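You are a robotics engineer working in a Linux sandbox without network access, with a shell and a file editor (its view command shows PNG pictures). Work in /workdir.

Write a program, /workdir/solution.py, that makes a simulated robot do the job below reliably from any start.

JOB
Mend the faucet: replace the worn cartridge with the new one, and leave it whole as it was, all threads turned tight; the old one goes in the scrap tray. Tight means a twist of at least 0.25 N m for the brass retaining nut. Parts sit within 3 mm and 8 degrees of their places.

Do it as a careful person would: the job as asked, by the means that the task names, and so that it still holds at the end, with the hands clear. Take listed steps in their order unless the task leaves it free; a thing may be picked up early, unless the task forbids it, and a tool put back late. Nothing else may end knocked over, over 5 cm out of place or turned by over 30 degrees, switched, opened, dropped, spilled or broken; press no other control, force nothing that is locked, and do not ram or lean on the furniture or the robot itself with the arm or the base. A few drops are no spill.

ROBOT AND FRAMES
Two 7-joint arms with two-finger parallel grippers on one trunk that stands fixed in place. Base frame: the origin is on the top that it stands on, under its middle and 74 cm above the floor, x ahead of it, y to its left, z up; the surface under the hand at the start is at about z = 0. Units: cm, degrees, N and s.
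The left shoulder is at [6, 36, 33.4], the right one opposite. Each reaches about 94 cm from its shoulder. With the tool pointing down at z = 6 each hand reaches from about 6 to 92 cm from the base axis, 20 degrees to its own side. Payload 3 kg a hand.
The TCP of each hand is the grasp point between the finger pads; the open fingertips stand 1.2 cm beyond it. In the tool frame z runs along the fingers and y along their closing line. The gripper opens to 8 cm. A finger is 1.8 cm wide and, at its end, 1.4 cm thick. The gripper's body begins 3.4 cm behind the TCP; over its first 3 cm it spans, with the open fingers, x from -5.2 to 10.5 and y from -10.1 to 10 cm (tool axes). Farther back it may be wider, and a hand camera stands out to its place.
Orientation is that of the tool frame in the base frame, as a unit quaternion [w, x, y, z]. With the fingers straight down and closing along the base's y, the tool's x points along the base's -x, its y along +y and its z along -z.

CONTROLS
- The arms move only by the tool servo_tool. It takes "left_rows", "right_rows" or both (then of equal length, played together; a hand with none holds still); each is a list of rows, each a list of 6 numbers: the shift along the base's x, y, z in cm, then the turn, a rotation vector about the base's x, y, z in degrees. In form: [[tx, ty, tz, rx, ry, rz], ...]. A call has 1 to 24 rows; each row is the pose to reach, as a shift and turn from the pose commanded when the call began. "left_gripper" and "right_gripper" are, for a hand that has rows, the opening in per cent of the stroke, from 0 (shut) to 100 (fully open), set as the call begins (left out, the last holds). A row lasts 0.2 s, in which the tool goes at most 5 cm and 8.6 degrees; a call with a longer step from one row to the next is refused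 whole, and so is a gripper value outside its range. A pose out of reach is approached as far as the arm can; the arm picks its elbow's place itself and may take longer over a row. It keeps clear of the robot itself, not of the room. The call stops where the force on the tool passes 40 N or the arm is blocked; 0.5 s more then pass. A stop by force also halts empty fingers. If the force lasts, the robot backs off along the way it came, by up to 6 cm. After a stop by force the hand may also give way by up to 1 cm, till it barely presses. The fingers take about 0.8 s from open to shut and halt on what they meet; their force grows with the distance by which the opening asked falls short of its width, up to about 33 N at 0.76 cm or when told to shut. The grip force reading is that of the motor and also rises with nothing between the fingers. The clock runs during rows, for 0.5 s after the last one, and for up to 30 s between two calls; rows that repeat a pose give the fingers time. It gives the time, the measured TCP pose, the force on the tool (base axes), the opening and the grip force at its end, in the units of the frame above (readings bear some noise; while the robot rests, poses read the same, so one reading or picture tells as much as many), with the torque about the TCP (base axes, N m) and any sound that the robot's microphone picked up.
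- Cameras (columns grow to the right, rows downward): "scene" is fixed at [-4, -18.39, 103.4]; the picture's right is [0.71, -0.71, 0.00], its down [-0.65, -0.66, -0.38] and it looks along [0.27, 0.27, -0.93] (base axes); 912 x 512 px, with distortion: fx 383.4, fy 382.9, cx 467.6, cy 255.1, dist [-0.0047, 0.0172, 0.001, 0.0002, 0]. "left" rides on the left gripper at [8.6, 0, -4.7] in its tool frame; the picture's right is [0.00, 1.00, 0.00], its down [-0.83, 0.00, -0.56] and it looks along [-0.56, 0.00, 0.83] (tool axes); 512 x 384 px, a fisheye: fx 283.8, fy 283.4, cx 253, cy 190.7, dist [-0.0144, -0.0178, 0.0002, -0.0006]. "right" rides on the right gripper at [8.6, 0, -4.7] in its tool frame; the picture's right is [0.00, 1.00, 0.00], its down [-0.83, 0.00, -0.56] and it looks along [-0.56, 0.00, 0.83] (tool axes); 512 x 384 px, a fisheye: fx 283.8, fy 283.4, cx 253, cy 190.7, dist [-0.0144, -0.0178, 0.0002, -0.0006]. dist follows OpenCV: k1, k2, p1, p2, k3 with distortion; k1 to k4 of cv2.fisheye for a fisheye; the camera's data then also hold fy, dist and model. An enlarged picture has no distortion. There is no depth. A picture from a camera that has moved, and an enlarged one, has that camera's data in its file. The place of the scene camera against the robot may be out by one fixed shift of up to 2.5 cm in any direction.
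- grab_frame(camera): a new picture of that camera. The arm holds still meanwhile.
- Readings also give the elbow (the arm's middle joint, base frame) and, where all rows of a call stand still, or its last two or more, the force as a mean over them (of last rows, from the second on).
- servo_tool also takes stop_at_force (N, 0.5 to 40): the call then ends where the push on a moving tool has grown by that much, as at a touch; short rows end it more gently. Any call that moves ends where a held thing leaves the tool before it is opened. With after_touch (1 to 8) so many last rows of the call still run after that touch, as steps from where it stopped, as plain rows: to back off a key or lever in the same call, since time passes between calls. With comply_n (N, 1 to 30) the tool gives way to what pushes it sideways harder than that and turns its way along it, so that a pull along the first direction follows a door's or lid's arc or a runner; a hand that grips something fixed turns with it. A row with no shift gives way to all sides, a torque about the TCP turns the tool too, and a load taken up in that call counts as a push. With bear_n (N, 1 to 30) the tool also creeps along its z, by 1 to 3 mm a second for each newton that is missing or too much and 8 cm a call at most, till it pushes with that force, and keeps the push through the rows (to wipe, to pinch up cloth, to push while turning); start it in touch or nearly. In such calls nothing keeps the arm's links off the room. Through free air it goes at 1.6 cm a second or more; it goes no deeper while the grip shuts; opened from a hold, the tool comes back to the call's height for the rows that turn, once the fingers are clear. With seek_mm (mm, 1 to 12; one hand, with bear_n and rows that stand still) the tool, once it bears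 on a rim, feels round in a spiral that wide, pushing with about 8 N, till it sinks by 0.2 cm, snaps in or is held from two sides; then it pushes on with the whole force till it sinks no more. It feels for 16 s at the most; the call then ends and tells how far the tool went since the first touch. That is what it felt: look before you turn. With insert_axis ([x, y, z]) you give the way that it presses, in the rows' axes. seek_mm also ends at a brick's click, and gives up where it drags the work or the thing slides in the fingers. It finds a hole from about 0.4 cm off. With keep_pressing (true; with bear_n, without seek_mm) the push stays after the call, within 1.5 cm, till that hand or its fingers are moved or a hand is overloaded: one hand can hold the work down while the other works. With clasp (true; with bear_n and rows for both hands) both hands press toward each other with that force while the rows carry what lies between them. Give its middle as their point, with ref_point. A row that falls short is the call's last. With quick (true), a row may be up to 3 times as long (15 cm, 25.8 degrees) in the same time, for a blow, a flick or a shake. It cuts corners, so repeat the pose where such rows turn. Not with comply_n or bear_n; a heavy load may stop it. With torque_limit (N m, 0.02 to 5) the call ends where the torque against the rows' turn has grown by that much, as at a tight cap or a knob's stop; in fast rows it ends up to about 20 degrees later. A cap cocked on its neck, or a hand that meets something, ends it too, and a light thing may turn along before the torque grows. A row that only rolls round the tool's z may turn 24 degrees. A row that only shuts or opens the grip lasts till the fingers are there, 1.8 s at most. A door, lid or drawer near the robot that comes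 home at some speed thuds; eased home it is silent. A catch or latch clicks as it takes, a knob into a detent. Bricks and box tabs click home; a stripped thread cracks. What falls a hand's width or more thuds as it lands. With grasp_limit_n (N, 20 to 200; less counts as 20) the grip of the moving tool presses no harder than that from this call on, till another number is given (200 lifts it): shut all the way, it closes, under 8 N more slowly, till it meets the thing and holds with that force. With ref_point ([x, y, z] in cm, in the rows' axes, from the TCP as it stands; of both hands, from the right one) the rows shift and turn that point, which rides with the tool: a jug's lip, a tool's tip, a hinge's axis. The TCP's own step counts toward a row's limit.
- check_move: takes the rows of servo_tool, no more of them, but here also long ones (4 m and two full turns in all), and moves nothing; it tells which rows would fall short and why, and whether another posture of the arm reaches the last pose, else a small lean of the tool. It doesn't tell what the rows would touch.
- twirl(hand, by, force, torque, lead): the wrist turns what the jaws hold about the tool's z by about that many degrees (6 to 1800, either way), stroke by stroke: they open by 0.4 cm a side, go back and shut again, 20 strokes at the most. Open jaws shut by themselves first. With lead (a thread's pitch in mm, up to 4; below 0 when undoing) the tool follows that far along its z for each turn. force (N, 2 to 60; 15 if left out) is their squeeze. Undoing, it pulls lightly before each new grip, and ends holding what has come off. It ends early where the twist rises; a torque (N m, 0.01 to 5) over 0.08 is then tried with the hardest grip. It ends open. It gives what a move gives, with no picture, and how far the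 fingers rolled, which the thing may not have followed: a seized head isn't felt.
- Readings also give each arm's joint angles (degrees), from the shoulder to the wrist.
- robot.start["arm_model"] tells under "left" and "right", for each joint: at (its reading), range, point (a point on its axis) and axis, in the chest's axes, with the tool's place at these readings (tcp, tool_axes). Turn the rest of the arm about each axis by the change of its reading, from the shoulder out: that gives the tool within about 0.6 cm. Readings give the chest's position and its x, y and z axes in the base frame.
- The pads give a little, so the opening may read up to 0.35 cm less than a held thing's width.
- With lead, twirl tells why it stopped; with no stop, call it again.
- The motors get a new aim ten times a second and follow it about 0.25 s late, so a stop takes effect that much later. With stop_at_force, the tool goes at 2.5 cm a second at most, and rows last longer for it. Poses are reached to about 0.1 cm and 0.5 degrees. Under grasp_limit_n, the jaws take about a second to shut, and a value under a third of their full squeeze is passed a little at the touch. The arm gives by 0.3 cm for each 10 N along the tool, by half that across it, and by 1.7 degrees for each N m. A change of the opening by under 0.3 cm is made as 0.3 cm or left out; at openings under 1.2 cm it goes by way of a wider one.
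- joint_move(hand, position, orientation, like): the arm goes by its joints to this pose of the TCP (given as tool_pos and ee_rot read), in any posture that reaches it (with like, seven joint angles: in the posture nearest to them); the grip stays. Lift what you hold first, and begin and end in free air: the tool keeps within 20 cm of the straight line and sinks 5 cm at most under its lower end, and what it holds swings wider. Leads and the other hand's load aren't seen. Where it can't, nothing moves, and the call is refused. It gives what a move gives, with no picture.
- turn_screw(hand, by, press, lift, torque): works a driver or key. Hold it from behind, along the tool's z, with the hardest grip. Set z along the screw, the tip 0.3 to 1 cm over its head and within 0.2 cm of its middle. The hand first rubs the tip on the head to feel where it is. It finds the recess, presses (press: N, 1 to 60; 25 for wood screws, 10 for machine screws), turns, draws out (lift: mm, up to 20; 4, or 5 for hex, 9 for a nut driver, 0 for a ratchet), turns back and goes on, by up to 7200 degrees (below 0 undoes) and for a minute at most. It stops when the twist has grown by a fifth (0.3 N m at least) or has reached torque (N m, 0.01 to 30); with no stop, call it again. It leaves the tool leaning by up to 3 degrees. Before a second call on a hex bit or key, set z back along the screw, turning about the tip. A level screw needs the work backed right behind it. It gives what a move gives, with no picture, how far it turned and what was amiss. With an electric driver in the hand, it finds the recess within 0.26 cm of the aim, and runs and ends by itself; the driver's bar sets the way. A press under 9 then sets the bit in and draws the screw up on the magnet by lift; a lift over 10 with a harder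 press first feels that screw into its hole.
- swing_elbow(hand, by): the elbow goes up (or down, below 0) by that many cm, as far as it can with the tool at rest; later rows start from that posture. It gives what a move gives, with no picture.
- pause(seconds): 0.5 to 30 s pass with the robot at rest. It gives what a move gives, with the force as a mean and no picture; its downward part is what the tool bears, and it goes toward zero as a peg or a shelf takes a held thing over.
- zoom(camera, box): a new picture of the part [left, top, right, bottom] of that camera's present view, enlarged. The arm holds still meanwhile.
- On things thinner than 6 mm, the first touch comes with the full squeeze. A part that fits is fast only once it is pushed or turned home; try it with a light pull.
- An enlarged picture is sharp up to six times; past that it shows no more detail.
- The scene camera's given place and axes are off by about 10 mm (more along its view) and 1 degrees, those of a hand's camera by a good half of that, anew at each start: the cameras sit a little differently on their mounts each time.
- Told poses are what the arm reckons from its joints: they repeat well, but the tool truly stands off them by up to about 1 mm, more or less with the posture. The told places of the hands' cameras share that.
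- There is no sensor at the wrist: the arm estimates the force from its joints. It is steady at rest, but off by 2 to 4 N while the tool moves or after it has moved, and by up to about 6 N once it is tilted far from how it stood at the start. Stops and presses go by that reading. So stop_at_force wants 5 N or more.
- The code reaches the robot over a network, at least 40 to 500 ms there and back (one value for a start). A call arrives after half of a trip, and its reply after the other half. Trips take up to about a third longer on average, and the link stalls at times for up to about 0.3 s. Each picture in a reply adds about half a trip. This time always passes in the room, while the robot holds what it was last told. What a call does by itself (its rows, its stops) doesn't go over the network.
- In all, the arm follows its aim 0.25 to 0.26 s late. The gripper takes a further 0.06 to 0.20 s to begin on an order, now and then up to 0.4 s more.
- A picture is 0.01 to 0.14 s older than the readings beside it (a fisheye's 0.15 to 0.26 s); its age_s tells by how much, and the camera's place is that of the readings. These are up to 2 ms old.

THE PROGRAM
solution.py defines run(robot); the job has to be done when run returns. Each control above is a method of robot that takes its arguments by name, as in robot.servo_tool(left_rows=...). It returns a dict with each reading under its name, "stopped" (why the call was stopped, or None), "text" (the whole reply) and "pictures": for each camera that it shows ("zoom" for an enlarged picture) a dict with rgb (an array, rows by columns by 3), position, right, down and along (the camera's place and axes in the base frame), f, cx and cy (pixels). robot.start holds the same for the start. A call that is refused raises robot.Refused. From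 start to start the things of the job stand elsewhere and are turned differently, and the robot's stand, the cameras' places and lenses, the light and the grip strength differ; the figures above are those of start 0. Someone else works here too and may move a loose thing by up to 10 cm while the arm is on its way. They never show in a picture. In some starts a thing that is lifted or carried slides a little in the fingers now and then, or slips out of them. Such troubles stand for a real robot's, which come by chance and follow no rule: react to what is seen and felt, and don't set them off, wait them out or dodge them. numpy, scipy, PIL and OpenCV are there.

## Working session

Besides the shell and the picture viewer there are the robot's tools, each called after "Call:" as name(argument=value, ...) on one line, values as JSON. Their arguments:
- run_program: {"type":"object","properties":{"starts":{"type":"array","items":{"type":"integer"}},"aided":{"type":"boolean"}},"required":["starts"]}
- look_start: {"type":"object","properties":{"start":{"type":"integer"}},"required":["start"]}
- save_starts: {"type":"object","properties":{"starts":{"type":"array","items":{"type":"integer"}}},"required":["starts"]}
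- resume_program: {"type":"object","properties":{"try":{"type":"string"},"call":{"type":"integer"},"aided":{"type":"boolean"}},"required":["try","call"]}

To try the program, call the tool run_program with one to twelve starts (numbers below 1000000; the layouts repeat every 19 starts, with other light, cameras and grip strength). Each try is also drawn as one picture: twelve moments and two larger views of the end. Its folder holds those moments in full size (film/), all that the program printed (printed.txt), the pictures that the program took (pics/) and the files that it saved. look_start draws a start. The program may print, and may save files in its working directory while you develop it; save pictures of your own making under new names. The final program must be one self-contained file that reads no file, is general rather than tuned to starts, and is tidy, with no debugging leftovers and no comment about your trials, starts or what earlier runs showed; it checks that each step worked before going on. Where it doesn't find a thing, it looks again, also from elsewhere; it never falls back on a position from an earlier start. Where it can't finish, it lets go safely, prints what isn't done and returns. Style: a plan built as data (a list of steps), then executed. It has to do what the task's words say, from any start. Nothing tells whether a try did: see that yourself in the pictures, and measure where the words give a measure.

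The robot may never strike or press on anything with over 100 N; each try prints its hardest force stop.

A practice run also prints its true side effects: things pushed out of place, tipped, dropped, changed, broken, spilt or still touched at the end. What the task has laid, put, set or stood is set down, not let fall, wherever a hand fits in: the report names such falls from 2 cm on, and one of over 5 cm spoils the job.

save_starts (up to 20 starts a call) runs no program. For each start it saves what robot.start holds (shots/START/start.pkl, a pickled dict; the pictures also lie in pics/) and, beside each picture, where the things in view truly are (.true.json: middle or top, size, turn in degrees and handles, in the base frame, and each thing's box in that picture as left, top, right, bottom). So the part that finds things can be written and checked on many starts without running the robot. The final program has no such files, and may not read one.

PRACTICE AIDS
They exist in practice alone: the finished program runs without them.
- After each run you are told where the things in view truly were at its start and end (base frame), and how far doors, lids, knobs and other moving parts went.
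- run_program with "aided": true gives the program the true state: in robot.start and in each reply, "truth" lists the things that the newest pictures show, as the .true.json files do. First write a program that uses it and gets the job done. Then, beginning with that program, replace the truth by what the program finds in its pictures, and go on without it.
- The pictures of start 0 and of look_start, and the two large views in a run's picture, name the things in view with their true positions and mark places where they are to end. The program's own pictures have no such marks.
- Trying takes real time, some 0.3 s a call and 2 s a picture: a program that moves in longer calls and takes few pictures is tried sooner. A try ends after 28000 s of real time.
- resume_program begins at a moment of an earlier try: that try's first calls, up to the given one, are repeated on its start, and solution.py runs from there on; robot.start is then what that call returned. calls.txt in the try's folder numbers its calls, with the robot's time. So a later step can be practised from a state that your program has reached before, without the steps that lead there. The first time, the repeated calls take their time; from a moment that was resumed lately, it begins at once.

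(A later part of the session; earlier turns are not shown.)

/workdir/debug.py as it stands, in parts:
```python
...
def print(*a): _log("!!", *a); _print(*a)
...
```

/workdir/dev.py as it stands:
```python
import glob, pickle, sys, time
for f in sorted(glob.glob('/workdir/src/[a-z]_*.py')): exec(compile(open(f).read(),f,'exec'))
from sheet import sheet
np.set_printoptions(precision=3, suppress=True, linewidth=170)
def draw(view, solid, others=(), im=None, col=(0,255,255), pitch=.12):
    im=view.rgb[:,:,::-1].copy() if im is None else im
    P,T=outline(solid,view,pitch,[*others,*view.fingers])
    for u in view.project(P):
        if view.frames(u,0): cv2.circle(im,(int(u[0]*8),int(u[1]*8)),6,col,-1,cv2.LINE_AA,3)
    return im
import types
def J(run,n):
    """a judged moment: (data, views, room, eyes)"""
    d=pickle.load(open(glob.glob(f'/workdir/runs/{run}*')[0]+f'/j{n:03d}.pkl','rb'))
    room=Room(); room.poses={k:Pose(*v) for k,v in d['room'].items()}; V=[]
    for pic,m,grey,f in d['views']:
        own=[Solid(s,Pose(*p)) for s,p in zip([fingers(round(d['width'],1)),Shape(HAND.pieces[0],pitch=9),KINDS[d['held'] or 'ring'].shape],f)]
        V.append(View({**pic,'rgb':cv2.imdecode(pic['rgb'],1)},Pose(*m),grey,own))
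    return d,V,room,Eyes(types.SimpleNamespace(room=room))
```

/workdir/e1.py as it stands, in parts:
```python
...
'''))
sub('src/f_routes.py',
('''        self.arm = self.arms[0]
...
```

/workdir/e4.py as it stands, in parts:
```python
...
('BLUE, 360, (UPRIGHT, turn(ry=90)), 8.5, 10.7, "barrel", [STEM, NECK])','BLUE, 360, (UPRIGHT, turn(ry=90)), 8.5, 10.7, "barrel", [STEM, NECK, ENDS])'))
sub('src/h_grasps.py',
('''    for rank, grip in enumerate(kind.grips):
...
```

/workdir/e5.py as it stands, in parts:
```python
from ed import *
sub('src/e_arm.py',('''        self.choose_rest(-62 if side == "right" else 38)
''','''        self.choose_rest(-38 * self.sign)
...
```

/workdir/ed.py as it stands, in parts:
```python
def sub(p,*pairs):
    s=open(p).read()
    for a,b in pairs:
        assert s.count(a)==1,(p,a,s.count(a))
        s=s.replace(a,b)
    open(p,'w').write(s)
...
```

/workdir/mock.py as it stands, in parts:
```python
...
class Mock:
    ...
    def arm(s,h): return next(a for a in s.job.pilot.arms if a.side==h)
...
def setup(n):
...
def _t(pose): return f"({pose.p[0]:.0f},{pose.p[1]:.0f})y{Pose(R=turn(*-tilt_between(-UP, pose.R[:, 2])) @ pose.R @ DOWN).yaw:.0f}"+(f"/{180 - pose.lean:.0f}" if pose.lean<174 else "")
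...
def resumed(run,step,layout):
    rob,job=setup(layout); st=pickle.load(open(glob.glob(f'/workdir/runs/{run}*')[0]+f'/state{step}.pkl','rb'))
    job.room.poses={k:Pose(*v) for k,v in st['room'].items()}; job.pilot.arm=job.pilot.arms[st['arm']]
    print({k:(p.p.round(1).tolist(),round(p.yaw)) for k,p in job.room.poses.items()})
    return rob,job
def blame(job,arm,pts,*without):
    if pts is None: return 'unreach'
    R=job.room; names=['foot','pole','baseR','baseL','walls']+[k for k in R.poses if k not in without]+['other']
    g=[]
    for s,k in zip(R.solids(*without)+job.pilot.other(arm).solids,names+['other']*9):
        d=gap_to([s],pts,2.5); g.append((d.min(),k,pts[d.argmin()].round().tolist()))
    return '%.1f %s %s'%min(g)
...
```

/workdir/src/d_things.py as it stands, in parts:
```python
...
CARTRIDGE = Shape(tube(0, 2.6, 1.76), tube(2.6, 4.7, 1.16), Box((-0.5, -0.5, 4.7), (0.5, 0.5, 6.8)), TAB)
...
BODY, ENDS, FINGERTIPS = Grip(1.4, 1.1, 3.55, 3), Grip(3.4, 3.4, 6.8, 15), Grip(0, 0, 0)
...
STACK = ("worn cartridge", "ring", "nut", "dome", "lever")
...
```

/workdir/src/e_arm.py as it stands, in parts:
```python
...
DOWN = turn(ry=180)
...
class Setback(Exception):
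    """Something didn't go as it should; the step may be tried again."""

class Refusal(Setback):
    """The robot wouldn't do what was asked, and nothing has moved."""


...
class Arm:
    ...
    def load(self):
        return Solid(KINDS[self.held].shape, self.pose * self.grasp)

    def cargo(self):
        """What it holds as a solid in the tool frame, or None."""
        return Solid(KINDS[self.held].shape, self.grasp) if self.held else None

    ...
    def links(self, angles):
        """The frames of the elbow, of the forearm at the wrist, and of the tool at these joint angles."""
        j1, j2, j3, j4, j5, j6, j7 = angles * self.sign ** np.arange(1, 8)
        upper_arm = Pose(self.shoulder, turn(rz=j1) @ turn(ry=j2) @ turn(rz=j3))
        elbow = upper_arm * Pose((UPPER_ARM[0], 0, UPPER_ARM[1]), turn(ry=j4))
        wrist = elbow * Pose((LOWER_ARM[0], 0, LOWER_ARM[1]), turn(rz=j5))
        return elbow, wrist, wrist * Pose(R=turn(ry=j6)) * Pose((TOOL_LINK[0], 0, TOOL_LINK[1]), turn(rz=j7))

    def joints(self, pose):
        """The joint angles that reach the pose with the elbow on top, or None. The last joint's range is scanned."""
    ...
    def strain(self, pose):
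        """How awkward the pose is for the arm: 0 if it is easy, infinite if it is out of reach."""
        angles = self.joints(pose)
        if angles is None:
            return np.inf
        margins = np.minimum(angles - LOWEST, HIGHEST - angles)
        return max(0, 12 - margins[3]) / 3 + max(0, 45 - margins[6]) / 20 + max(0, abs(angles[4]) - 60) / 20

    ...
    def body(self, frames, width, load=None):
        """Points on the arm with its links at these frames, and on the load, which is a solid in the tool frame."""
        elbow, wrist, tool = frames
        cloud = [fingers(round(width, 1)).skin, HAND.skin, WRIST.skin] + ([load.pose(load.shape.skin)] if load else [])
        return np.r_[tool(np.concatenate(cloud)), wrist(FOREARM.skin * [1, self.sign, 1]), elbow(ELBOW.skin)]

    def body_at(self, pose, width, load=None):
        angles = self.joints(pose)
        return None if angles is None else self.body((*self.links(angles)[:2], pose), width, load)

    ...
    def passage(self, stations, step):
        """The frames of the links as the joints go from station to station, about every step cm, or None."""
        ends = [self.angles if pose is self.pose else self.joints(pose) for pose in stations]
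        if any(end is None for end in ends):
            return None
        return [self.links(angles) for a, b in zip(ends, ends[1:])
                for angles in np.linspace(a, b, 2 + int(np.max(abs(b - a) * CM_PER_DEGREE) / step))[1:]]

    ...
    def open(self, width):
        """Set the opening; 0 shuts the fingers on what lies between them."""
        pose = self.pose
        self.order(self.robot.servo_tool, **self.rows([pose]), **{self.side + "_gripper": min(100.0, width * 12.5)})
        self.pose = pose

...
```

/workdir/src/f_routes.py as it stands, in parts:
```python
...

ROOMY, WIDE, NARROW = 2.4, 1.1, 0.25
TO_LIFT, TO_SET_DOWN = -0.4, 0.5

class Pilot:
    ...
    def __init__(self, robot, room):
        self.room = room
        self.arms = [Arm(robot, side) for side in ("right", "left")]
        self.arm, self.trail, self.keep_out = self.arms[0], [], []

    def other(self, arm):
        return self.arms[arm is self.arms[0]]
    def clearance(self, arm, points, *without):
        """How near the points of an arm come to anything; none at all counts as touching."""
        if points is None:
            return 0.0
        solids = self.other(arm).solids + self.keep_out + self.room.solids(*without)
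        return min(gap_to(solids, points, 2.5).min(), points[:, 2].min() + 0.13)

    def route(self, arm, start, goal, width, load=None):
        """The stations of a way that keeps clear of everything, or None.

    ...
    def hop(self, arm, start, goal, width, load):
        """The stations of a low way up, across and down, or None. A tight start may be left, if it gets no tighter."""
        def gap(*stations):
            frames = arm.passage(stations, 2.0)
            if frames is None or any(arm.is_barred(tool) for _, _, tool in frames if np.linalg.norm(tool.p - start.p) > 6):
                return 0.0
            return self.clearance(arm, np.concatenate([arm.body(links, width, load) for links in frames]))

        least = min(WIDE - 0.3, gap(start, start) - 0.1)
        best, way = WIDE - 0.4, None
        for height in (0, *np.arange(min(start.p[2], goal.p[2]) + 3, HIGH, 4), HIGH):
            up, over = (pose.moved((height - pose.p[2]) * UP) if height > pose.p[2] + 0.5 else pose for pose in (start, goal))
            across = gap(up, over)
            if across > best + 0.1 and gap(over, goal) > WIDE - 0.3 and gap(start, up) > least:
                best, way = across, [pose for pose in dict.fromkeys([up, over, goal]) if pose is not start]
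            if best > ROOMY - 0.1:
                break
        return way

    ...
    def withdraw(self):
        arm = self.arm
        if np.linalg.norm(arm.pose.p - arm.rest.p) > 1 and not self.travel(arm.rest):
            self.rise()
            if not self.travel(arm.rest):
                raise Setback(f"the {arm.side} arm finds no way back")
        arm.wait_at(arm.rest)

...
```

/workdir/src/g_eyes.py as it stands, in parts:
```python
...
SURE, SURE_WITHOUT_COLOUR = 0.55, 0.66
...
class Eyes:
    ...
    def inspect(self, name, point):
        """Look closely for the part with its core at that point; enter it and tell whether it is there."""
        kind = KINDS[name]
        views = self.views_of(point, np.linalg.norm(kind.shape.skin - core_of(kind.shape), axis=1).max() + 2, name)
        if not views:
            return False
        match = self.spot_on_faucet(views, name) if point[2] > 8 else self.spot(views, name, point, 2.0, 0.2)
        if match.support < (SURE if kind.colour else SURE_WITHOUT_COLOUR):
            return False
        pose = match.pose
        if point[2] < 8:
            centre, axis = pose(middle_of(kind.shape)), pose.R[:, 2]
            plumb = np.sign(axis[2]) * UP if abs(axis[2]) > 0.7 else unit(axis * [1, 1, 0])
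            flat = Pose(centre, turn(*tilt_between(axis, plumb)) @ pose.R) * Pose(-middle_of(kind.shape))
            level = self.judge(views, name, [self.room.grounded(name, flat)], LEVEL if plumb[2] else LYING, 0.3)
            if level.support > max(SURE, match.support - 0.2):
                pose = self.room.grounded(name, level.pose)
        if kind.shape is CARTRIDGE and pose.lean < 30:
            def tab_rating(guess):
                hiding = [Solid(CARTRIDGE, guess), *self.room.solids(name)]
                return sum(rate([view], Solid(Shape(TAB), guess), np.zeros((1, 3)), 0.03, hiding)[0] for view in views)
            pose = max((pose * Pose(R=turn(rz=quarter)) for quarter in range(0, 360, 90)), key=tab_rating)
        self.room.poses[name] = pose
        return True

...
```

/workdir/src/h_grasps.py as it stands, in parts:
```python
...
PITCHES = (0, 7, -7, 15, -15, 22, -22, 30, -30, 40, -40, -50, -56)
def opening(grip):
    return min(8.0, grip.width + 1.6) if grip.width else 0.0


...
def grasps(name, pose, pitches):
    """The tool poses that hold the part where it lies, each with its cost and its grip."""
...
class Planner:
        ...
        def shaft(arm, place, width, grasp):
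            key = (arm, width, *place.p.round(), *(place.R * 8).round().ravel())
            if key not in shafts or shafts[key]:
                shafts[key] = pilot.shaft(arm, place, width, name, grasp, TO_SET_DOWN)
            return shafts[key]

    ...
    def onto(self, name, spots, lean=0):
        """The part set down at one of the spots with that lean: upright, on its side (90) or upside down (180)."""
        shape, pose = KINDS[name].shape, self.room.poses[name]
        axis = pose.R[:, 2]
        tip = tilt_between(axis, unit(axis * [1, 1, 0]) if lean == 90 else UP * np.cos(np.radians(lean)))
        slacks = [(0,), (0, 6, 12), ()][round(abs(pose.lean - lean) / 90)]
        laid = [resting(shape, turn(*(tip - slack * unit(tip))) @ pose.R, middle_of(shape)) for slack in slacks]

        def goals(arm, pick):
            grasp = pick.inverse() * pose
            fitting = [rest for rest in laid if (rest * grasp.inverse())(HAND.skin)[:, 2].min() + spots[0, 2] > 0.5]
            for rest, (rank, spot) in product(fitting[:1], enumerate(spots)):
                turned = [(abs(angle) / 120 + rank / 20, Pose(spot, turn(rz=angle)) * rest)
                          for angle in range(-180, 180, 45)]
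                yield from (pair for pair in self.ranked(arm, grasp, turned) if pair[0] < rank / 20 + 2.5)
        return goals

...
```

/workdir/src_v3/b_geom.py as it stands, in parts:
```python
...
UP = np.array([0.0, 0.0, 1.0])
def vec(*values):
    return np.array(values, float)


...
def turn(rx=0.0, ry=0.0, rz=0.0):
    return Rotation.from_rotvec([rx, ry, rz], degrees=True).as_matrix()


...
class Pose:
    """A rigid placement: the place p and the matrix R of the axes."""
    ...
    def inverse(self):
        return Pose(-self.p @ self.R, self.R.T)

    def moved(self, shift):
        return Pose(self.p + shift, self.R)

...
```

View /workdir/v/a.png

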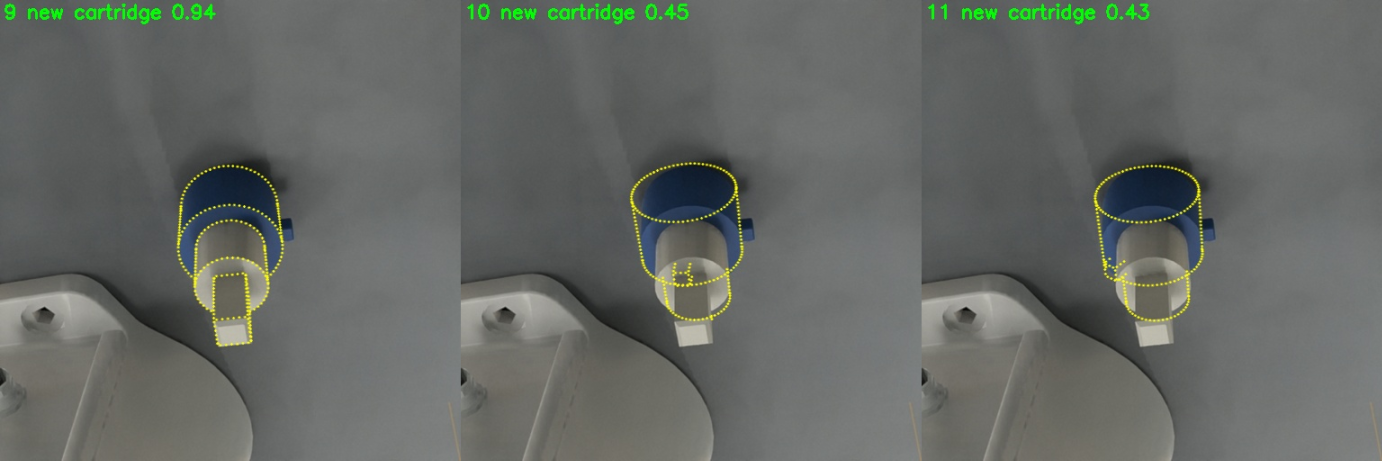

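```bash
cd /workdir && export OMP_NUM_THREADS=1 OPENBLAS_NUM_THREADS=1; cat > t_92.py <<'E'
from mock import *
from mock import _t
rob,job=resumed('044_start92',10,16); R=job.room; pilot=job.pilot; arm=pilot.arms[1]; pilot.arm=arm
d=pickle.load(open('runs/044_start92/j052.pkl','rb')); tool=Pose(*d['tool']); part=Pose(*d['pose'])
arm.angles=vec(91.0, 30.8, -3.8, 116.4, 140.8, 11.5, -147.2); arm.pose=Pose((12.03,-23.87,8.3),tool.R); arm.width=arm.gripped=2.28
R.poses.pop('new cartridge'); arm.held='new cartridge'; arm.grasp=Pose((11.98,-23.87,4.3),tool.R).inverse()*part
print(arm.joints(arm.pose), arm.links(arm.angles)[2].p)
for h in range(0,26,2):
    p=arm.pose.moved(h*UP); print(h,arm.joints(p),blame(job,arm,arm.body_at(p,2.3,arm.cargo())))
print('own',blame(job,arm,arm.body(arm.links(arm.angles),2.3,arm.cargo())))
goal=Pose((30,-37.5,8.6),turn(rz=-98)@DOWN@turn(ry=40))
for g in (goal,Pose((30,-37.5,8.6),tool.R),Pose(R.poses['faucet'].p + vec(4, 0, 28), turn(rz=90 * arm.sign) @ DOWN)):
  fr=arm.passage([arm.pose,g],2.0)
  print(_t(g),arm.joints(g),fr and [blame(job,arm,arm.body(l,2.3,arm.cargo())) for l in fr][:12])
  print(pilot.hop(arm,arm.pose,g,2.3,arm.cargo()))
E
python3 t_92.py
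```

```text
{'faucet': ([17.5, 5.0, 0.0], -1), 'tray': ([17.6, 24.9, -0.2], -180), 'leaflet': ([51.0, 16.0, -0.0], 0), 'barrel': ([17.5, 5.0, 0.0], -1), 'new cartridge': ([12.1, -23.6, -0.3], -173), 'lever': ([40.2, -20.0, -0.0], -2), 'dome': ([37.6, -29.9, -0.0], -1), 'nut': ([50.0, -20.0, 0.0], -1), 'ring': ([47.5, -30.0, 0.0], -1), 'worn cartridge': ([17.7, 24.8, 0.3], -2)}
[  87.084   30.766   -0.     115.982  141.175   10.691 -150.   ] [ 12.067 -23.844   8.266]
0 [  87.084   30.766   -0.     115.982  141.175   10.691 -150.   ] 1.1 other [12.0, -22.0, 33.0]
2 [  87.607   28.184   -0.     117.038  137.674    9.353 -146.   ] 0.3 other [11.0, -23.0, 33.0]
4 [ 75.485  30.019  -0.    134.219 -31.424 -27.861  11.   ] 2.2 baseR [9.0, -25.0, 12.0]
6 [ 74.778  26.94   -0.    134.613 -35.662 -25.753  15.   ] 2.2 baseR [9.0, -25.0, 14.0]
8 [ 73.954  24.004  -0.    134.575 -40.975 -23.604  20.   ] 2.2 baseR [9.0, -25.0, 16.0]
10 [ 72.922  21.295  -0.    133.846 -48.386 -21.461  27.   ] 2.1 other [10.0, -22.0, 28.0]
12 [ 71.518  19.044  -0.    131.596 -60.884 -19.389  39.   ] 0.8 other [10.0, -23.0, 29.0]
14 [ 70.285  17.513  -0.    126.896 -79.942 -17.924  58.   ] -0.0 other [10.0, -23.0, 30.0]
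16 [ 91.248  10.065  -0.    127.817  89.808   4.006 -95.   ] -0.9 other [10.0, -24.0, 31.0]
18 [ 91.07    7.398  -0.    129.819  79.701   4.228 -85.   ] -1.1 other [10.0, -24.0, 33.0]
20 [ 90.535   4.771  -0.    131.627  69.341   4.829 -75.   ] -1.0 other [10.0, -24.0, 35.0]
22 [ 89.742   2.268  -0.    132.923  59.809   5.867 -66.   ] -1.1 other [9.0, -24.0, 31.0]
24 [ 88.794  -0.082  -0.    133.691  51.195   7.342 -58.   ] -1.8 other [9.0, -25.0, 32.0]
own 0.8 other [12.0, -23.0, 30.0]
(30,-38)y-98/40 None None
None
(30,-38)y-98/42 [ 74.041  50.382  -0.     86.817  79.007  15.604 -97.   ] ['0.2 other [11.0, -23.0, 33.0]', '-0.0 other [12.0, -24.0, 33.0]', '-0.1 other [10.0, -23.0, 32.0]', '-0.2 other [11.0, -24.0, 31.0]', '-0.7 baseR [9.0, -28.0, 12.0]', '-1.1 baseR [10.0, -29.0, 12.0]', '-1.1 baseR [12.0, -30.0, 12.0]', '-0.7 baseR [13.0, -31.0, 12.0]', '-0.0 baseR [14.0, -32.0, 12.0]', '1.0 baseR [16.0, -33.0, 12.0]', '2.2 baseR [17.0, -34.0, 12.0]', '2.5 barrel [26.0, -37.0, 10.0]']
None
(21,5)y-90 [ 63.636 -32.65   -0.    158.428   0.372  54.22  -27.   ] ['0.8 other [12.0, -23.0, 32.0]', '1.1 other [12.0, -22.0, 33.0]', '1.7 other [12.0, -22.0, 34.0]', '2.3 other [12.0, -21.0, 35.0]', '2.5 barrel [12.0, -24.0, 17.0]', '2.5 barrel [13.0, -24.0, 18.0]', '2.5 barrel [13.0, -23.0, 19.0]', '2.5 barrel [13.0, -23.0, 20.0]', '2.5 barrel [13.0, -22.0, 22.0]', '2.5 barrel [14.0, -22.0, 23.0]', '2.5 barrel [14.0, -21.0, 24.0]', '2.5 barrel [14.0, -21.0, 25.0]']
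None
```

```bash
cd /workdir && export OMP_NUM_THREADS=1 OPENBLAS_NUM_THREADS=1; cat > t_sh.py <<'E'
from mock import *
from mock import _t
n=int(sys.argv[1]); rob,job=setup(n); R=job.room
for k in STACK: R.poses.pop(k)
name='new cartridge'; pilot=job.pilot; pose=R.poses[name]=R.poses[name]*Pose((.2,0,0)); shape=CARTRIDGE
for arm,(cost,grip,pick) in product(pilot.arms,grasps(name,pose,PITCHES)):
    if arm.strain(pick)==np.inf or grip in (BODY,ENDS): continue
    w=opening(grip); grasp=pick.inverse()*pose
    if pilot.clearance(arm,arm.body_at(pick,w),name)<-1: continue
    s=[blame(job,arm,arm.body_at(pick.moved(r*UP),w),name) for r in (0,2,4)]
    print(arm.side,grip.width,_t(pick),f"c{cost+arm.strain(pick):.1f}",arm.joints(pick).round(),' | '.join(s), bool(pilot.shaft(arm,pick,w,name,grasp,TO_LIFT)))
E
python3 t_sh.py 16
```

```text
right 1.0 (12,-23)y-172/56 c11.2 [  38.    9.    0.  168.   29.   58. -179.] -0.4 faucet [24.0, -12.0, 11.0] | 0.4 baseR [15.0, -33.0, 12.0] | 0.4 baseR [15.0, -33.0, 14.0] False
right 1.0 (12,-23)y-82/50 c10.9 [  79.    6.    0.  169.  -17.   55. -182.] 2.0 baseR [10.0, -25.0, 6.0] | 2.0 baseR [10.0, -25.0, 8.0] | 2.0 baseR [10.0, -25.0, 10.0] True
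right 1.0 (12,-23)y-82/56 c10.3 [  81.   11.    0.  165.  -16.   60. -182.] 2.0 baseR [10.0, -25.0, 6.0] | 2.0 baseR [10.0, -25.0, 8.0] | 2.0 baseR [10.0, -25.0, 10.0] False
left 1.0 (12,-23)y-172/40 c5.0 [  76.   37.   -0.  109.   53.   54. -137.] -0.7 baseR [14.0, -33.0, 10.0] | -1.1 other [10.0, -24.0, 32.0] | -0.8 other [10.0, -24.0, 34.0] False
left 1.0 (12,-23)y-172/50 c6.2 [  73.   40.   -0.  106.   59.   62. -142.] -0.0 baseR [15.0, -33.0, 10.0] | -0.0 baseR [15.0, -33.0, 12.0] | -0.0 baseR [15.0, -33.0, 14.0] False
left 1.0 (12,-23)y-172/56 c7.1 [  71.   42.   -0.  104.   62.   68. -145.] -0.4 faucet [24.0, -12.0, 11.0] | 0.4 baseR [15.0, -33.0, 12.0] | 0.4 baseR [15.0, -33.0, 14.0] False
left 1.0 (12,-23)y-82/15 c1.9 [ 84.  31.  -0. 126.  -3.   8.   5.] 0.5 baseR [11.0, -27.0, 12.0] | 0.5 baseR [11.0, -27.0, 14.0] | 0.1 other [9.0, -23.0, 29.0] True
left 1.0 (12,-23)y-82/22 c2.8 [ 80.  32.  -0. 128. -31.  -2.  29.] 1.1 baseR [11.0, -27.0, 13.0] | 1.1 baseR [11.0, -27.0, 15.0] | 1.1 baseR [11.0, -27.0, 17.0] True
left 1.0 (12,-23)y-82/30 c3.8 [ 86.  34.  -0. 132.   8. -16.  -4.] -0.4 pole [-3.0, -2.0, 30.0] | -0.3 pole [-4.0, -2.0, 32.0] | -0.2 pole [-4.0, -2.0, 34.0] False
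left 1.0 (12,-23)y8/40 c5.0 [ 76.  37.  -0. 109.  53.  54.  43.] -0.7 baseR [14.0, -33.0, 10.0] | -1.1 other [10.0, -24.0, 32.0] | -0.8 other [10.0, -24.0, 34.0] False
left 2.3 (12,-23)y-172/40 c6.5 [  76.   40.   -0.  108.   54.   52. -138.] -0.7 baseR [14.0, -33.0, 8.0] | -0.7 baseR [14.0, -33.0, 10.0] | -1.1 other [10.0, -24.0, 32.0] False
left 2.3 (12,-23)y-157/30 c5.2 [  80.   36.   -0.  115.   57.   36. -126.] -0.8 other [7.0, -24.0, 29.0] | -1.3 other [8.0, -25.0, 30.0] | -1.9 other [9.0, -25.0, 32.0] False
left 2.3 (12,-23)y-157/40 c6.8 [  77.   37.   -0.  113.   67.   44. -136.] -0.2 other [11.0, -23.0, 32.0] | -1.0 other [10.0, -24.0, 31.0] | -0.4 other [9.0, -24.0, 33.0] False
left 2.3 (12,-23)y-142/7 c2.4 [ 84.  35.  -0. 118.  15.  24. -71.] -0.5 other [10.0, -24.0, 31.0] | -0.6 other [10.0, -24.0, 31.0] | -0.8 other [10.0, -24.0, 31.0] False
left 2.3 (12,-23)y-142/15 c3.4 [ 84.  35.  -0. 119.  35.  22. -90.] -0.4 other [5.0, -24.0, 29.0] | -0.5 other [4.0, -23.0, 31.0] | -0.9 other [4.0, -24.0, 31.0] False
left 2.3 (12,-23)y-142/30 c5.6 [  83.   35.   -0.  118.   68.   28. -121.] -0.8 other [7.0, -24.0, 29.0] | -1.2 other [7.0, -24.0, 30.0] | -1.3 other [10.0, -25.0, 33.0] False
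left 2.3 (12,-23)y-142/40 c7.6 [  80.   35.   -0.  117.   81.   35. -135.] -0.0 other [11.0, -23.0, 32.0] | -0.9 other [10.0, -24.0, 32.0] | -0.5 other [10.0, -25.0, 31.0] False
left 2.3 (12,-23)y-127/7 c2.4 [ 84.  35.  -0. 119.  13.  22. -55.] -0.8 other [10.0, -24.0, 32.0] | -0.9 other [10.0, -24.0, 33.0] | -1.1 other [10.0, -24.0, 33.0] False
left 2.3 (12,-23)y-127/15 c3.4 [ 86.  34.  -0. 120.  37.  17. -76.] 0.6 baseR [11.0, -28.0, 10.0] | 0.3 other [3.0, -23.0, 31.0] | 0.5 other [3.0, -23.0, 30.0] False
left 2.3 (12,-23)y-127/40 c8.5 [  83.   35.   -0.  118.   99.   27. -137.] -0.1 other [12.0, -24.0, 33.0] | -1.3 other [10.0, -25.0, 32.0] | -0.9 other [10.0, -25.0, 32.0] False
left 2.3 (12,-23)y-112/7 c2.4 [ 85.  35.  -0. 120.  10.  20. -37.] -1.0 other [10.0, -24.0, 32.0] | -1.1 other [10.0, -25.0, 33.0] | -1.2 other [10.0, -25.0, 33.0] False
left 2.3 (12,-23)y-112/15 c3.4 [ 87.  34.  -0. 122.  34.  12. -58.] 0.8 baseR [10.0, -27.0, 10.0] | 0.8 baseR [10.0, -27.0, 12.0] | 0.8 baseR [10.0, -27.0, 14.0] True
left 2.3 (12,-23)y-112/22 c4.5 [ 89.  35.  -0. 120.  65.  10. -86.] -0.4 other [6.0, -25.0, 29.0] | -0.9 other [6.0, -24.0, 31.0] | -0.5 other [4.0, -24.0, 30.0] False
left 2.3 (12,-23)y-112/40 c9.4 [  86.   35.   -0.  117.  119.   19. -141.] 0.7 other [11.0, -24.0, 30.0] | -0.3 other [11.0, -25.0, 33.0] | -1.0 other [10.0, -25.0, 35.0] True
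left 2.3 (12,-23)y-97/7 c2.4 [ 85.  34.  -0. 120.   6.  19. -18.] -0.8 other [9.0, -24.0, 30.0] | -1.0 other [9.0, -24.0, 31.0] | -1.2 other [9.0, -24.0, 31.0] False
left 2.3 (12,-23)y-97/15 c3.4 [ 86.  34.  -0. 124.  22.   7. -32.] 0.5 baseR [10.0, -27.0, 10.0] | 0.5 baseR [10.0, -27.0, 12.0] | 0.5 baseR [10.0, -27.0, 14.0] True
left 2.3 (12,-23)y-97/22 c4.4 [ 91.  36.  -0. 121.  63.   3. -69.] 0.3 other [3.0, -23.0, 30.0] | 0.9 other [3.0, -23.0, 29.0] | 1.2 baseR [10.0, -26.0, 15.0] True
left 2.3 (12,-23)y-97/30 c5.2 [ 76.  38.  -0. 127. -38. -17.  18.] 2.0 foot [6.0, -1.0, 11.0] | 2.1 baseR [10.0, -25.0, 13.0] | -2.5 other [6.0, -26.0, 31.0] True
left 2.3 (12,-23)y-97/40 c10.7 [  87.   36.   -0.  114.  145.   11. -153.] 1.1 faucet [23.0, -13.0, 13.0] | 0.8 other [12.0, -23.0, 32.0] | 0.1 other [11.0, -23.0, 31.0] True
left 2.3 (12,-23)y-82/15 c3.4 [ 84.  34.  -0. 125.  -4.   6.   6.] 0.5 baseR [11.0, -27.0, 10.0] | 0.5 baseR [11.0, -27.0, 12.0] | 0.5 baseR [11.0, -27.0, 14.0] True
left 2.3 (12,-23)y-82/22 c4.2 [ 77.  36.  -0. 124. -48.  -2.  44.] 1.1 baseR [11.0, -27.0, 11.0] | 1.1 baseR [11.0, -27.0, 13.0] | 1.1 baseR [11.0, -27.0, 15.0] True
left 2.3 (12,-23)y-82/30 c5.2 [ 86.  37.  -0. 131.   7. -18.  -3.] -0.4 pole [-3.0, -2.0, 28.0] | -0.4 pole [-3.0, -2.0, 30.0] | -0.4 pole [-4.0, -1.0, 32.0] False
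left 2.3 (12,-23)y-67/22 c4.8 [ 78.  35.  -0. 121. -64.   5.  74.] -0.8 baseR [3.0, -28.0, 10.0] | -0.8 baseR [3.0, -28.0, 12.0] | -0.8 baseR [3.0, -28.0, 14.0] False
left 2.3 (12,-23)y-67/30 c5.2 [ 96.  39.  -0. 123.  57. -17. -30.] 0.0 baseR [3.0, -27.0, 8.0] | 0.0 baseR [3.0, -27.0, 10.0] | 0.0 baseR [3.0, -27.0, 12.0] False
left 2.3 (12,-23)y8/40 c6.5 [ 76.  40.  -0. 108.  54.  52.  42.] -0.7 baseR [14.0, -33.0, 8.0] | -0.7 baseR [14.0, -33.0, 10.0] | -1.1 other [10.0, -24.0, 32.0] False
left 2.3 (12,-23)y23/30 c5.2 [ 80.  36.  -0. 115.  57.  36.  54.] -0.8 other [7.0, -24.0, 29.0] | -1.3 other [8.0, -25.0, 30.0] | -1.9 other [9.0, -25.0, 32.0] False
left 2.3 (12,-23)y23/40 c6.8 [ 77.  37.  -0. 113.  67.  44.  44.] -0.2 other [11.0, -23.0, 32.0] | -1.0 other [10.0, -24.0, 31.0] | -0.4 other [9.0, -24.0, 33.0] False
left 2.3 (12,-23)y38/40 c7.6 [ 80.  35.  -0. 117.  81.  35.  45.] -0.8 baseR [9.0, -28.0, 14.0] | -0.9 other [10.0, -24.0, 32.0] | -0.8 baseR [9.0, -28.0, 18.0] False
left 2.3 (12,-23)y68/40 c9.4 [ 86.  35.  -0. 117. 119.  19.  39.] -0.9 baseR [10.0, -28.0, 14.0] | -0.9 baseR [10.0, -28.0, 16.0] | -1.0 other [10.0, -25.0, 35.0] False
left 2.3 (12,-23)y113/22 c4.4 [  78.   35.   -0.  121.  -64.    5. -106.] -0.8 baseR [3.0, -28.0, 10.0] | -0.8 baseR [3.0, -28.0, 12.0] | -0.8 baseR [3.0, -28.0, 14.0] False
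left 2.3 (12,-23)y113/30 c7.5 [  78.   36.   -0.  116. -104.    6.  -66.] -0.0 baseR [14.0, -31.0, 13.0] | -0.0 baseR [14.0, -31.0, 15.0] | -0.0 baseR [14.0, -31.0, 17.0] False
left 2.3 (12,-23)y113/40 c10.2 [  82.   35.   -0.  115. -135.   13.  -33.] 0.5 baseR [13.0, -29.0, 14.0] | 0.5 baseR [13.0, -29.0, 16.0] | 0.5 baseR [13.0, -29.0, 18.0] True
```

```bash
cd /workdir && sed -n '/STEP 12/,/STEP 14/p' runs/044_start88/log.txt | cut -c1-330 | tail -32; grep -n "twirl" runs/044_start88/trace.txt | cut -c1-240; grep -h "twirl" runs/044_start*/log.txt | cut -c1-150 | awk '{print}' | grep -v "come off" | head -60
```

```text
[345 1264s]   j090 nut: [ 22.55 -10.01  14.97] y-0.1 l0.0 sup 0.89 
[345 1264s]   j091 nut: [ 22.55 -10.01  14.97] y-0.1 l0.0 sup 0.87 
[345 1264s]   j092 nut: [ 22.55 -10.01  14.97] y-0.1 l0.1 sup 0.88 
[345 1264s]   j093 nut: [ 22.58 -10.03  14.62] y0.3 l7.7 sup 0.45 
[345 1264s]   j094 nut: [ 22.56 -10.01  14.97] y-0.1 l0.1 sup 0.84 
[345 1264s]   j095 barrel: [ 22.46 -10.04  -0.01] y-0.2 l0.0 sup 0.89 
[348 1272s]   j096 nut: [22.48 -9.98 14.68] y-0.2 l0.6 sup 0.90 
[348 1272s]   j097 nut: [22.48 -9.98 14.68] y-0.2 l1.0 sup 0.90 
[348 1272s]   j098 nut: [22.48 -9.98 14.68] y-0.2 l1.0 sup 0.90 
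[348 1272s]   j099 nut: [ 22.5  -10.    14.33] y0.1 l7.9 sup 0.44 
[348 1272s]   j100 nut: [22.48 -9.98 14.68] y-0.2 l0.0 sup 0.85 
[348 1273s]   j101 barrel: [ 22.48 -10.05  -0.01] y-0.3 l0.0 sup 0.90 
[351 1283s]   j102 nut: [ 22.47 -10.07  12.11] y-0.1 l0.8 sup 0.92 
[351 1283s]   j103 nut: [ 22.47 -10.07  12.11] y-0.1 l1.2 sup 0.92 
[351 1283s]   j104 nut: [ 22.47 -10.07  12.11] y-0.1 l1.2 sup 0.92 
[351 1283s]   j105 nut: [ 22.54 -10.32  11.52] y0.1 l5.5 sup 0.43 
[351 1283s]   j106 nut: [ 22.48 -10.07  12.11] y-0.0 l0.8 sup 0.89 
[351 1283s]   j107 barrel: [ 22.47 -10.05  -0.  ] y0.0 l0.1 sup 0.87 
[353 1291s]    servo_tool left p=[22.51, -9.97, 12.63] F=[0.1, 1.2, 2.7] Tz=0.17 w=5.36 stopped in row 12 (left hand): the force on the tool changed by as much as was asked; the commanded pose now l  
[357 1300s]   j108 nut: [22.45 -9.97 10.4 ] y-0.1 l1.0 sup 0.96 
[357 1300s] STEP 13 tighten the nut
[359 1303s]  plan nut (2 calls): left w5.15 pick [22.45 -9.97 12.6 ] y-45 l0 -> [22.45 -9.97 12.6 ] y-45 l1
[364 1310s]   j109 nut: [22.45 -9.98 10.4 ] y-0.1 l1.0 sup 0.91 
[367 1390s]    twirl left p=[22.52, -10.0, 12.17] F=[-0.2, -0.9, -0.2] Tz=0.07 w=6.8   ['fingers rolled: 720.0', 'strokes: 5']
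[368 1453s]    twirl left p=[22.55, -10.01, 11.97] F=[0.6, -0.6, 0.6] Tz=0.27 w=5.11 the force on the tool passed its limit at 40 N (the readings are from after the stop); the commanded pose is n  ['stops so far: 1, the hardest at 40 N', 'fingers rolled: 356.0', 'strokes: 3']
[379 1482s]   j110 nut: [22.42 -9.98  9.94] y49.4 l0.8 sup 0.98 
[379 1482s] !! tighten the nut: the nut didn't come tight: the force on the tool passed its limit at 40 N (the readings are from after the stop); the commanded pose is now the measured one
[381 1488s]  plan nut (2 calls): left w5.15 pick [22.45 -9.97 12.14] y-86 l1 -> [22.45 -9.97 12.14] y-86 l1
[386 1495s]   j111 nut: [22.42 -9.97  9.94] y48.8 l0.8 sup 0.93 
[389 1527s]    twirl left p=[22.54, -9.99, 12.16] F=[-0.3, -1.2, -0.4] Tz=0.16 w=6.8 the twist at the wrist rose to the torque asked for  ['stops so far: 1, the hardest at 40 N', 'fingers rolled: 21.0', 'strokes: 2']
[400 1552s]   j112 nut: [22.46 -9.99  9.98] y-50.5 l0.1 sup 0.96 
[400 1552s] STEP 14 snap on the dome
74:178 t316 twirl left [ 22.49 -10.01  12.54] y-15 l1 w6.62 J[91.4, 11.9, -20.2, 139.9, 9.3, 28.9, 48.5] E[8.49, 21.89, 62.71] F[-0.6, 0.2, 0.0] T[0.27, -0.34, 0.0]
75:179 t352 twirl left [22.56 -9.94 13.23] y65 l0 w5.11 J[122.2, 16.2, -49.7, 139.1, 23.5, 32.2, 118.4] E[3.91, 20.92, 62.3] F[-1.1, -0.6, -0.2] T[0.17, -0.28, 0.13]
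181:367 t659 twirl left [ 22.52 -10.    12.17] y134 l1 w6.8 J[21.5, 17.7, 46.3, 138.4, -25.7, 32.2, -136.8] E[17.81, 24.91, 61.82] F[-0.2, -0.9, -0.2] T[0.22, -0.28, 0.07]
182:368 t687 twirl left [ 22.55 -10.01  11.97] y115 l1 w5.11 J[13.2, 21.8, 54.0, 137.8, -33.7, 34.0, -150.9] E[20.29, 25.81, 61.0] F[0.6, -0.6, 0.6] T[0.22, -0.08, 0.27]
192:389 t726 twirl left [22.54 -9.99 12.16] y-109 l0 w6.8 J[64.2, 11.7, 5.7, 139.9, -2.0, 28.4, -37.2] E[11.6, 22.62, 62.68] F[-0.3, -1.2, -0.4] T[0.17, -0.1, 0.16]
[174 695s]    twirl right p=[22.5, 4.92, 12.5] F=[-0.4, 0.3, 2.3] Tz=-0.01 w=6.79   ['fingers rolled: -720.0', 'strokes: 6']
[365 1375s]    twirl right p=[22.46, 4.98, 12.37] F=[-1.0, 1.5, 2.1] Tz=0.02 w=6.75   ['fingers rolled: 720.0', 'strokes: 5']
[366 1451s]    twirl right p=[22.54, 4.98, 12.29] F=[0.3, 1.5, 2.9] Tz=0.0 w=6.72 the twist at the wrist rose to the torque asked for  ['fingers rolle
[176 825s]    twirl left p=[17.38, 0.09, 12.54] F=[0.8, -0.4, -0.5] Tz=0.2 w=6.51   ['fingers rolled: -720.0', 'strokes: 5']
[394 1723s]    twirl left p=[17.49, 0.05, 12.32] F=[0.4, -1.7, -0.3] Tz=0.32 w=6.77   ['fingers rolled: 720.0', 'strokes: 5']
[395 1798s]    twirl left p=[17.5, -0.03, 12.23] F=[0.2, -0.9, -0.4] Tz=0.13 w=6.73 the twist at the wrist rose to the torque asked for  ['fingers rol
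[178 746s]    twirl left p=[22.46, -4.98, 12.57] F=[0.5, -0.4, 0.0] Tz=-0.09 w=6.62   ['fingers rolled: -720.0', 'strokes: 5']
[366 1481s]    twirl left p=[22.43, -4.94, 12.39] F=[-0.1, -0.1, 0.2] Tz=-0.07 w=6.8   ['fingers rolled: 720.0', 'strokes: 5']
[367 1553s]    twirl left p=[22.47, -4.99, 12.3] F=[1.2, 0.5, 0.8] Tz=-0.01 w=6.72 the twist at the wrist rose to the torque asked for  ['fingers roll
[177 710s]    twirl left p=[22.48, 0.04, 12.5] F=[-0.4, 1.3, -0.1] Tz=-0.01 w=6.62   ['fingers rolled: -720.0', 'strokes: 5']
[363 1441s]    twirl left p=[22.52, 0.05, 12.43] F=[0.7, 2.1, 0.0] Tz=-0.15 w=6.79   ['fingers rolled: 720.0', 'strokes: 5']
[364 1541s]    twirl left p=[22.51, 0.09, 12.31] F=[0.0, 0.5, 0.7] Tz=-0.06 w=6.72 the twist at the wrist rose to the torque asked for  ['fingers roll
[178 802s]    twirl right p=[22.5, 10.05, 12.44] F=[-0.4, 0.2, 1.5] Tz=-0.12 w=6.68   ['fingers rolled: -720.0', 'strokes: 6']
[176 726s]    twirl right p=[22.47, 9.92, 12.38] F=[-1.1, 1.6, 1.6] Tz=-0.12 w=6.7   ['fingers rolled: -720.0', 'strokes: 6']
[368 1413s]    twirl right p=[22.48, 9.97, 12.27] F=[-1.6, 1.7, 2.2] Tz=0.05 w=6.74   ['fingers rolled: 720.0', 'strokes: 5']
[369 1491s]    twirl right p=[22.48, 9.94, 12.09] F=[-1.9, 1.7, -0.4] Tz=0.03 w=6.74 the twist at the wrist rose to the torque asked for  ['fingers ro
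[178 750s]    twirl left p=[22.5, 0.01, 12.47] F=[-2.1, -0.8, -1.4] Tz=0.22 w=6.62   ['fingers rolled: -720.0', 'strokes: 5']
[368 1420s]    twirl left p=[22.42, 0.03, 12.32] F=[0.1, 2.4, -0.5] Tz=0.05 w=6.77   ['fingers rolled: 720.0', 'strokes: 5']
[369 1495s]    twirl left p=[22.47, 0.02, 12.22] F=[0.2, 0.6, 0.1] Tz=0.02 w=6.77 the twist at the wrist rose to the torque asked for  ['fingers rolle
[178 703s]    twirl left p=[22.52, -0.02, 12.48] F=[0.8, 2.2, -0.7] Tz=-0.09 w=6.62   ['fingers rolled: -720.0', 'strokes: 5']
[364 1404s]    twirl left p=[22.49, 0.01, 12.4] F=[0.1, 0.2, -0.3] Tz=-0.05 w=6.78   ['fingers rolled: 720.0', 'strokes: 5']
[365 1479s]    twirl left p=[22.49, 0.02, 12.35] F=[1.9, 1.5, -2.3] Tz=-0.1 w=6.74 the twist at the wrist rose to the torque asked for  ['fingers roll
[178 719s]    twirl left p=[22.49, -10.01, 12.54] F=[-0.6, 0.2, 0.0] Tz=0.0 w=6.62   ['fingers rolled: -720.0', 'strokes: 5']
[367 1390s]    twirl left p=[22.52, -10.0, 12.17] F=[-0.2, -0.9, -0.2] Tz=0.07 w=6.8   ['fingers rolled: 720.0', 'strokes: 5']
[368 1453s]    twirl left p=[22.55, -10.01, 11.97] F=[0.6, -0.6, 0.6] Tz=0.27 w=5.11 the force on the tool passed its limit at 40 N (the readings are 
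[389 1527s]    twirl left p=[22.54, -9.99, 12.16] F=[-0.3, -1.2, -0.4] Tz=0.16 w=6.8 the twist at the wrist rose to the torque asked for  ['stops so f
[180 725s]    twirl right p=[17.48, 5.02, 12.45] F=[-1.3, 0.2, -0.7] Tz=0.17 w=6.79   ['fingers rolled: -720.0', 'strokes: 5']
[374 1434s]    twirl right p=[17.52, 5.02, 12.37] F=[-1.0, -0.9, 1.1] Tz=0.18 w=6.76   ['fingers rolled: 720.0', 'strokes: 5']
[375 1512s]    twirl right p=[17.45, 4.99, 12.22] F=[-1.0, -1.0, 2.0] Tz=0.31 w=6.73 the twist at the wrist rose to the torque asked for  ['fingers ro
[173 706s]    twirl right p=[22.49, 10.04, 12.45] F=[-2.1, 0.2, -1.1] Tz=0.13 w=6.79   ['fingers rolled: -720.0', 'strokes: 5']
[365 1388s]    twirl right p=[22.54, 10.03, 12.49] F=[-2.2, -0.1, -0.2] Tz=0.15 w=6.62   ['fingers rolled: 720.0', 'strokes: 5']
[366 1473s]    twirl right p=[22.48, 10.03, 12.39] F=[-1.0, 1.1, -0.7] Tz=-0.06 w=6.54 the twist at the wrist rose to the torque asked for  ['fingers 
[174 706s]    twirl right p=[17.48, 5.02, 12.45] F=[-0.8, 1.1, 0.4] Tz=0.04 w=6.79   ['fingers rolled: -720.0', 'strokes: 6']
```

```bash
cd /workdir && rm -rf src_v4 && cp -r src src_v4 && cat ed.py && python3 - <<'E'
from ed import *
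sub('src/e_arm.py',
('''class Refusal(Setback):
''','''class Impasse(Setback):
    """No way was found that keeps the usual distance from everything."""


class Refusal(Setback):
'''))
sub('src/f_routes.py',
('''ROOMY, WIDE, NARROW = 2.4, 1.1, 0.25
''','''ROOMY, WIDE, USUAL, NARROW = 2.4, 1.1, 0.8, 0.25
'''),
('''        self.arm, self.trail, self.keep_out = self.arms[0], [], []

''','''        self.arm, self.trail, self.keep_out, self.margin = self.arms[0], [], [], USUAL

'''),
('''                return 0.0
            return self.clearance(arm, np.concatenate([arm.body(links, width, load) for links in frames]))

        least = min(WIDE - 0.3, gap(start, start) - 0.1)
        best, way = WIDE - 0.4, None
''','''                return -np.inf
            return self.clearance(arm, np.concatenate([arm.body(links, width, load) for links in frames]))

        least = min(self.margin, gap(start, start) - 0.1)
        best, way = max(least, NARROW) - 0.1, None
'''),
('''gap(over, goal) > WIDE - 0.3 and''','''gap(over, goal) > self.margin and'''),
('''raise Setback(f"the {arm.side} arm finds no way back")''','''raise Impasse(f"the {arm.side} arm finds no way back")'''))
sub('src/g_eyes.py',
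('''            if level.support > max(SURE, match.support - 0.2):
''','''            near = np.linalg.norm(level.pose(kind.shape.skin) - pose(kind.shape.skin), axis=1).max() < 0.6 if level.pose else False
            if level.support > max(SURE, match.support - 0.2) or near:
'''))
sub('src/h_grasps.py',
('''        slacks = [(0,), (0, 6, 12), ()][round(abs(pose.lean - lean) / 90)]
''','''        slacks = (0, 6, 12) + (20, 30) * (shape is not CARTRIDGE) if abs(pose.lean - lean) < 135 else ()
'''))
E
grep -n "Setback(" src/i_job.py
```

```text
def sub(p,*pairs):
    s=open(p).read()
    for a,b in pairs:
        assert s.count(a)==1,(p,a,s.count(a))
        s=s.replace(a,b)
    open(p,'w').write(s)
def cut(p,start,end,new):
    s=open(p).read(); a=s.index(start); b=s.index(end,a) if end else len(s)
    open(p,'w').write(s[:a]+new+s[b:])
42:            raise Setback("the faucet or the tray is nowhere to be seen")
56:            raise Setback(f"the {side} camera doesn't get to the faucet")
69:                raise Setback("the dome can't be made out")
133:        raise Setback(f"there is no place for the {name}")
141:            raise Setback(f"there is no way to the {name}")
147:            raise Setback(f"the {name} isn't where it was")
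152:            raise Setback(f"the hand met something on its way to the {name}")
158:            raise Setback(f"the fingers didn't close on the {name}")
175:            raise Setback(f"there is no way on with the {name}")
187:        raise Setback("the nut doesn't come off its thread")
195:            raise Setback(f"the hands find no place to pass the {name}")
203:            raise Setback(f"the {taker.side} hand doesn't get to the {name}")
206:            raise Setback(f"the hand met something on its way to the {name}")
215:            raise Setback(f"the {self.arm.held} can't be made out in the fingers")
238:            raise Setback(f"the {name} doesn't come to stand where it should")
270:                raise Setback(f"the {name} met something over the faucet")
280:            raise Setback(f"the {name} doesn't go home")
311:            raise Setback(f"no hand can move the {name}")
331:        raise Setback(f"the {name} isn't in the tray")
344:        raise Setback(f"the {name} isn't in its seat")
350:            raise Setback(f"no hand gets to the {name}")
359:            raise Setback(f"the {name} didn't come tight: {reply['stopped']}")
361:            raise Setback(f"the {name} is tight, but not down")
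```

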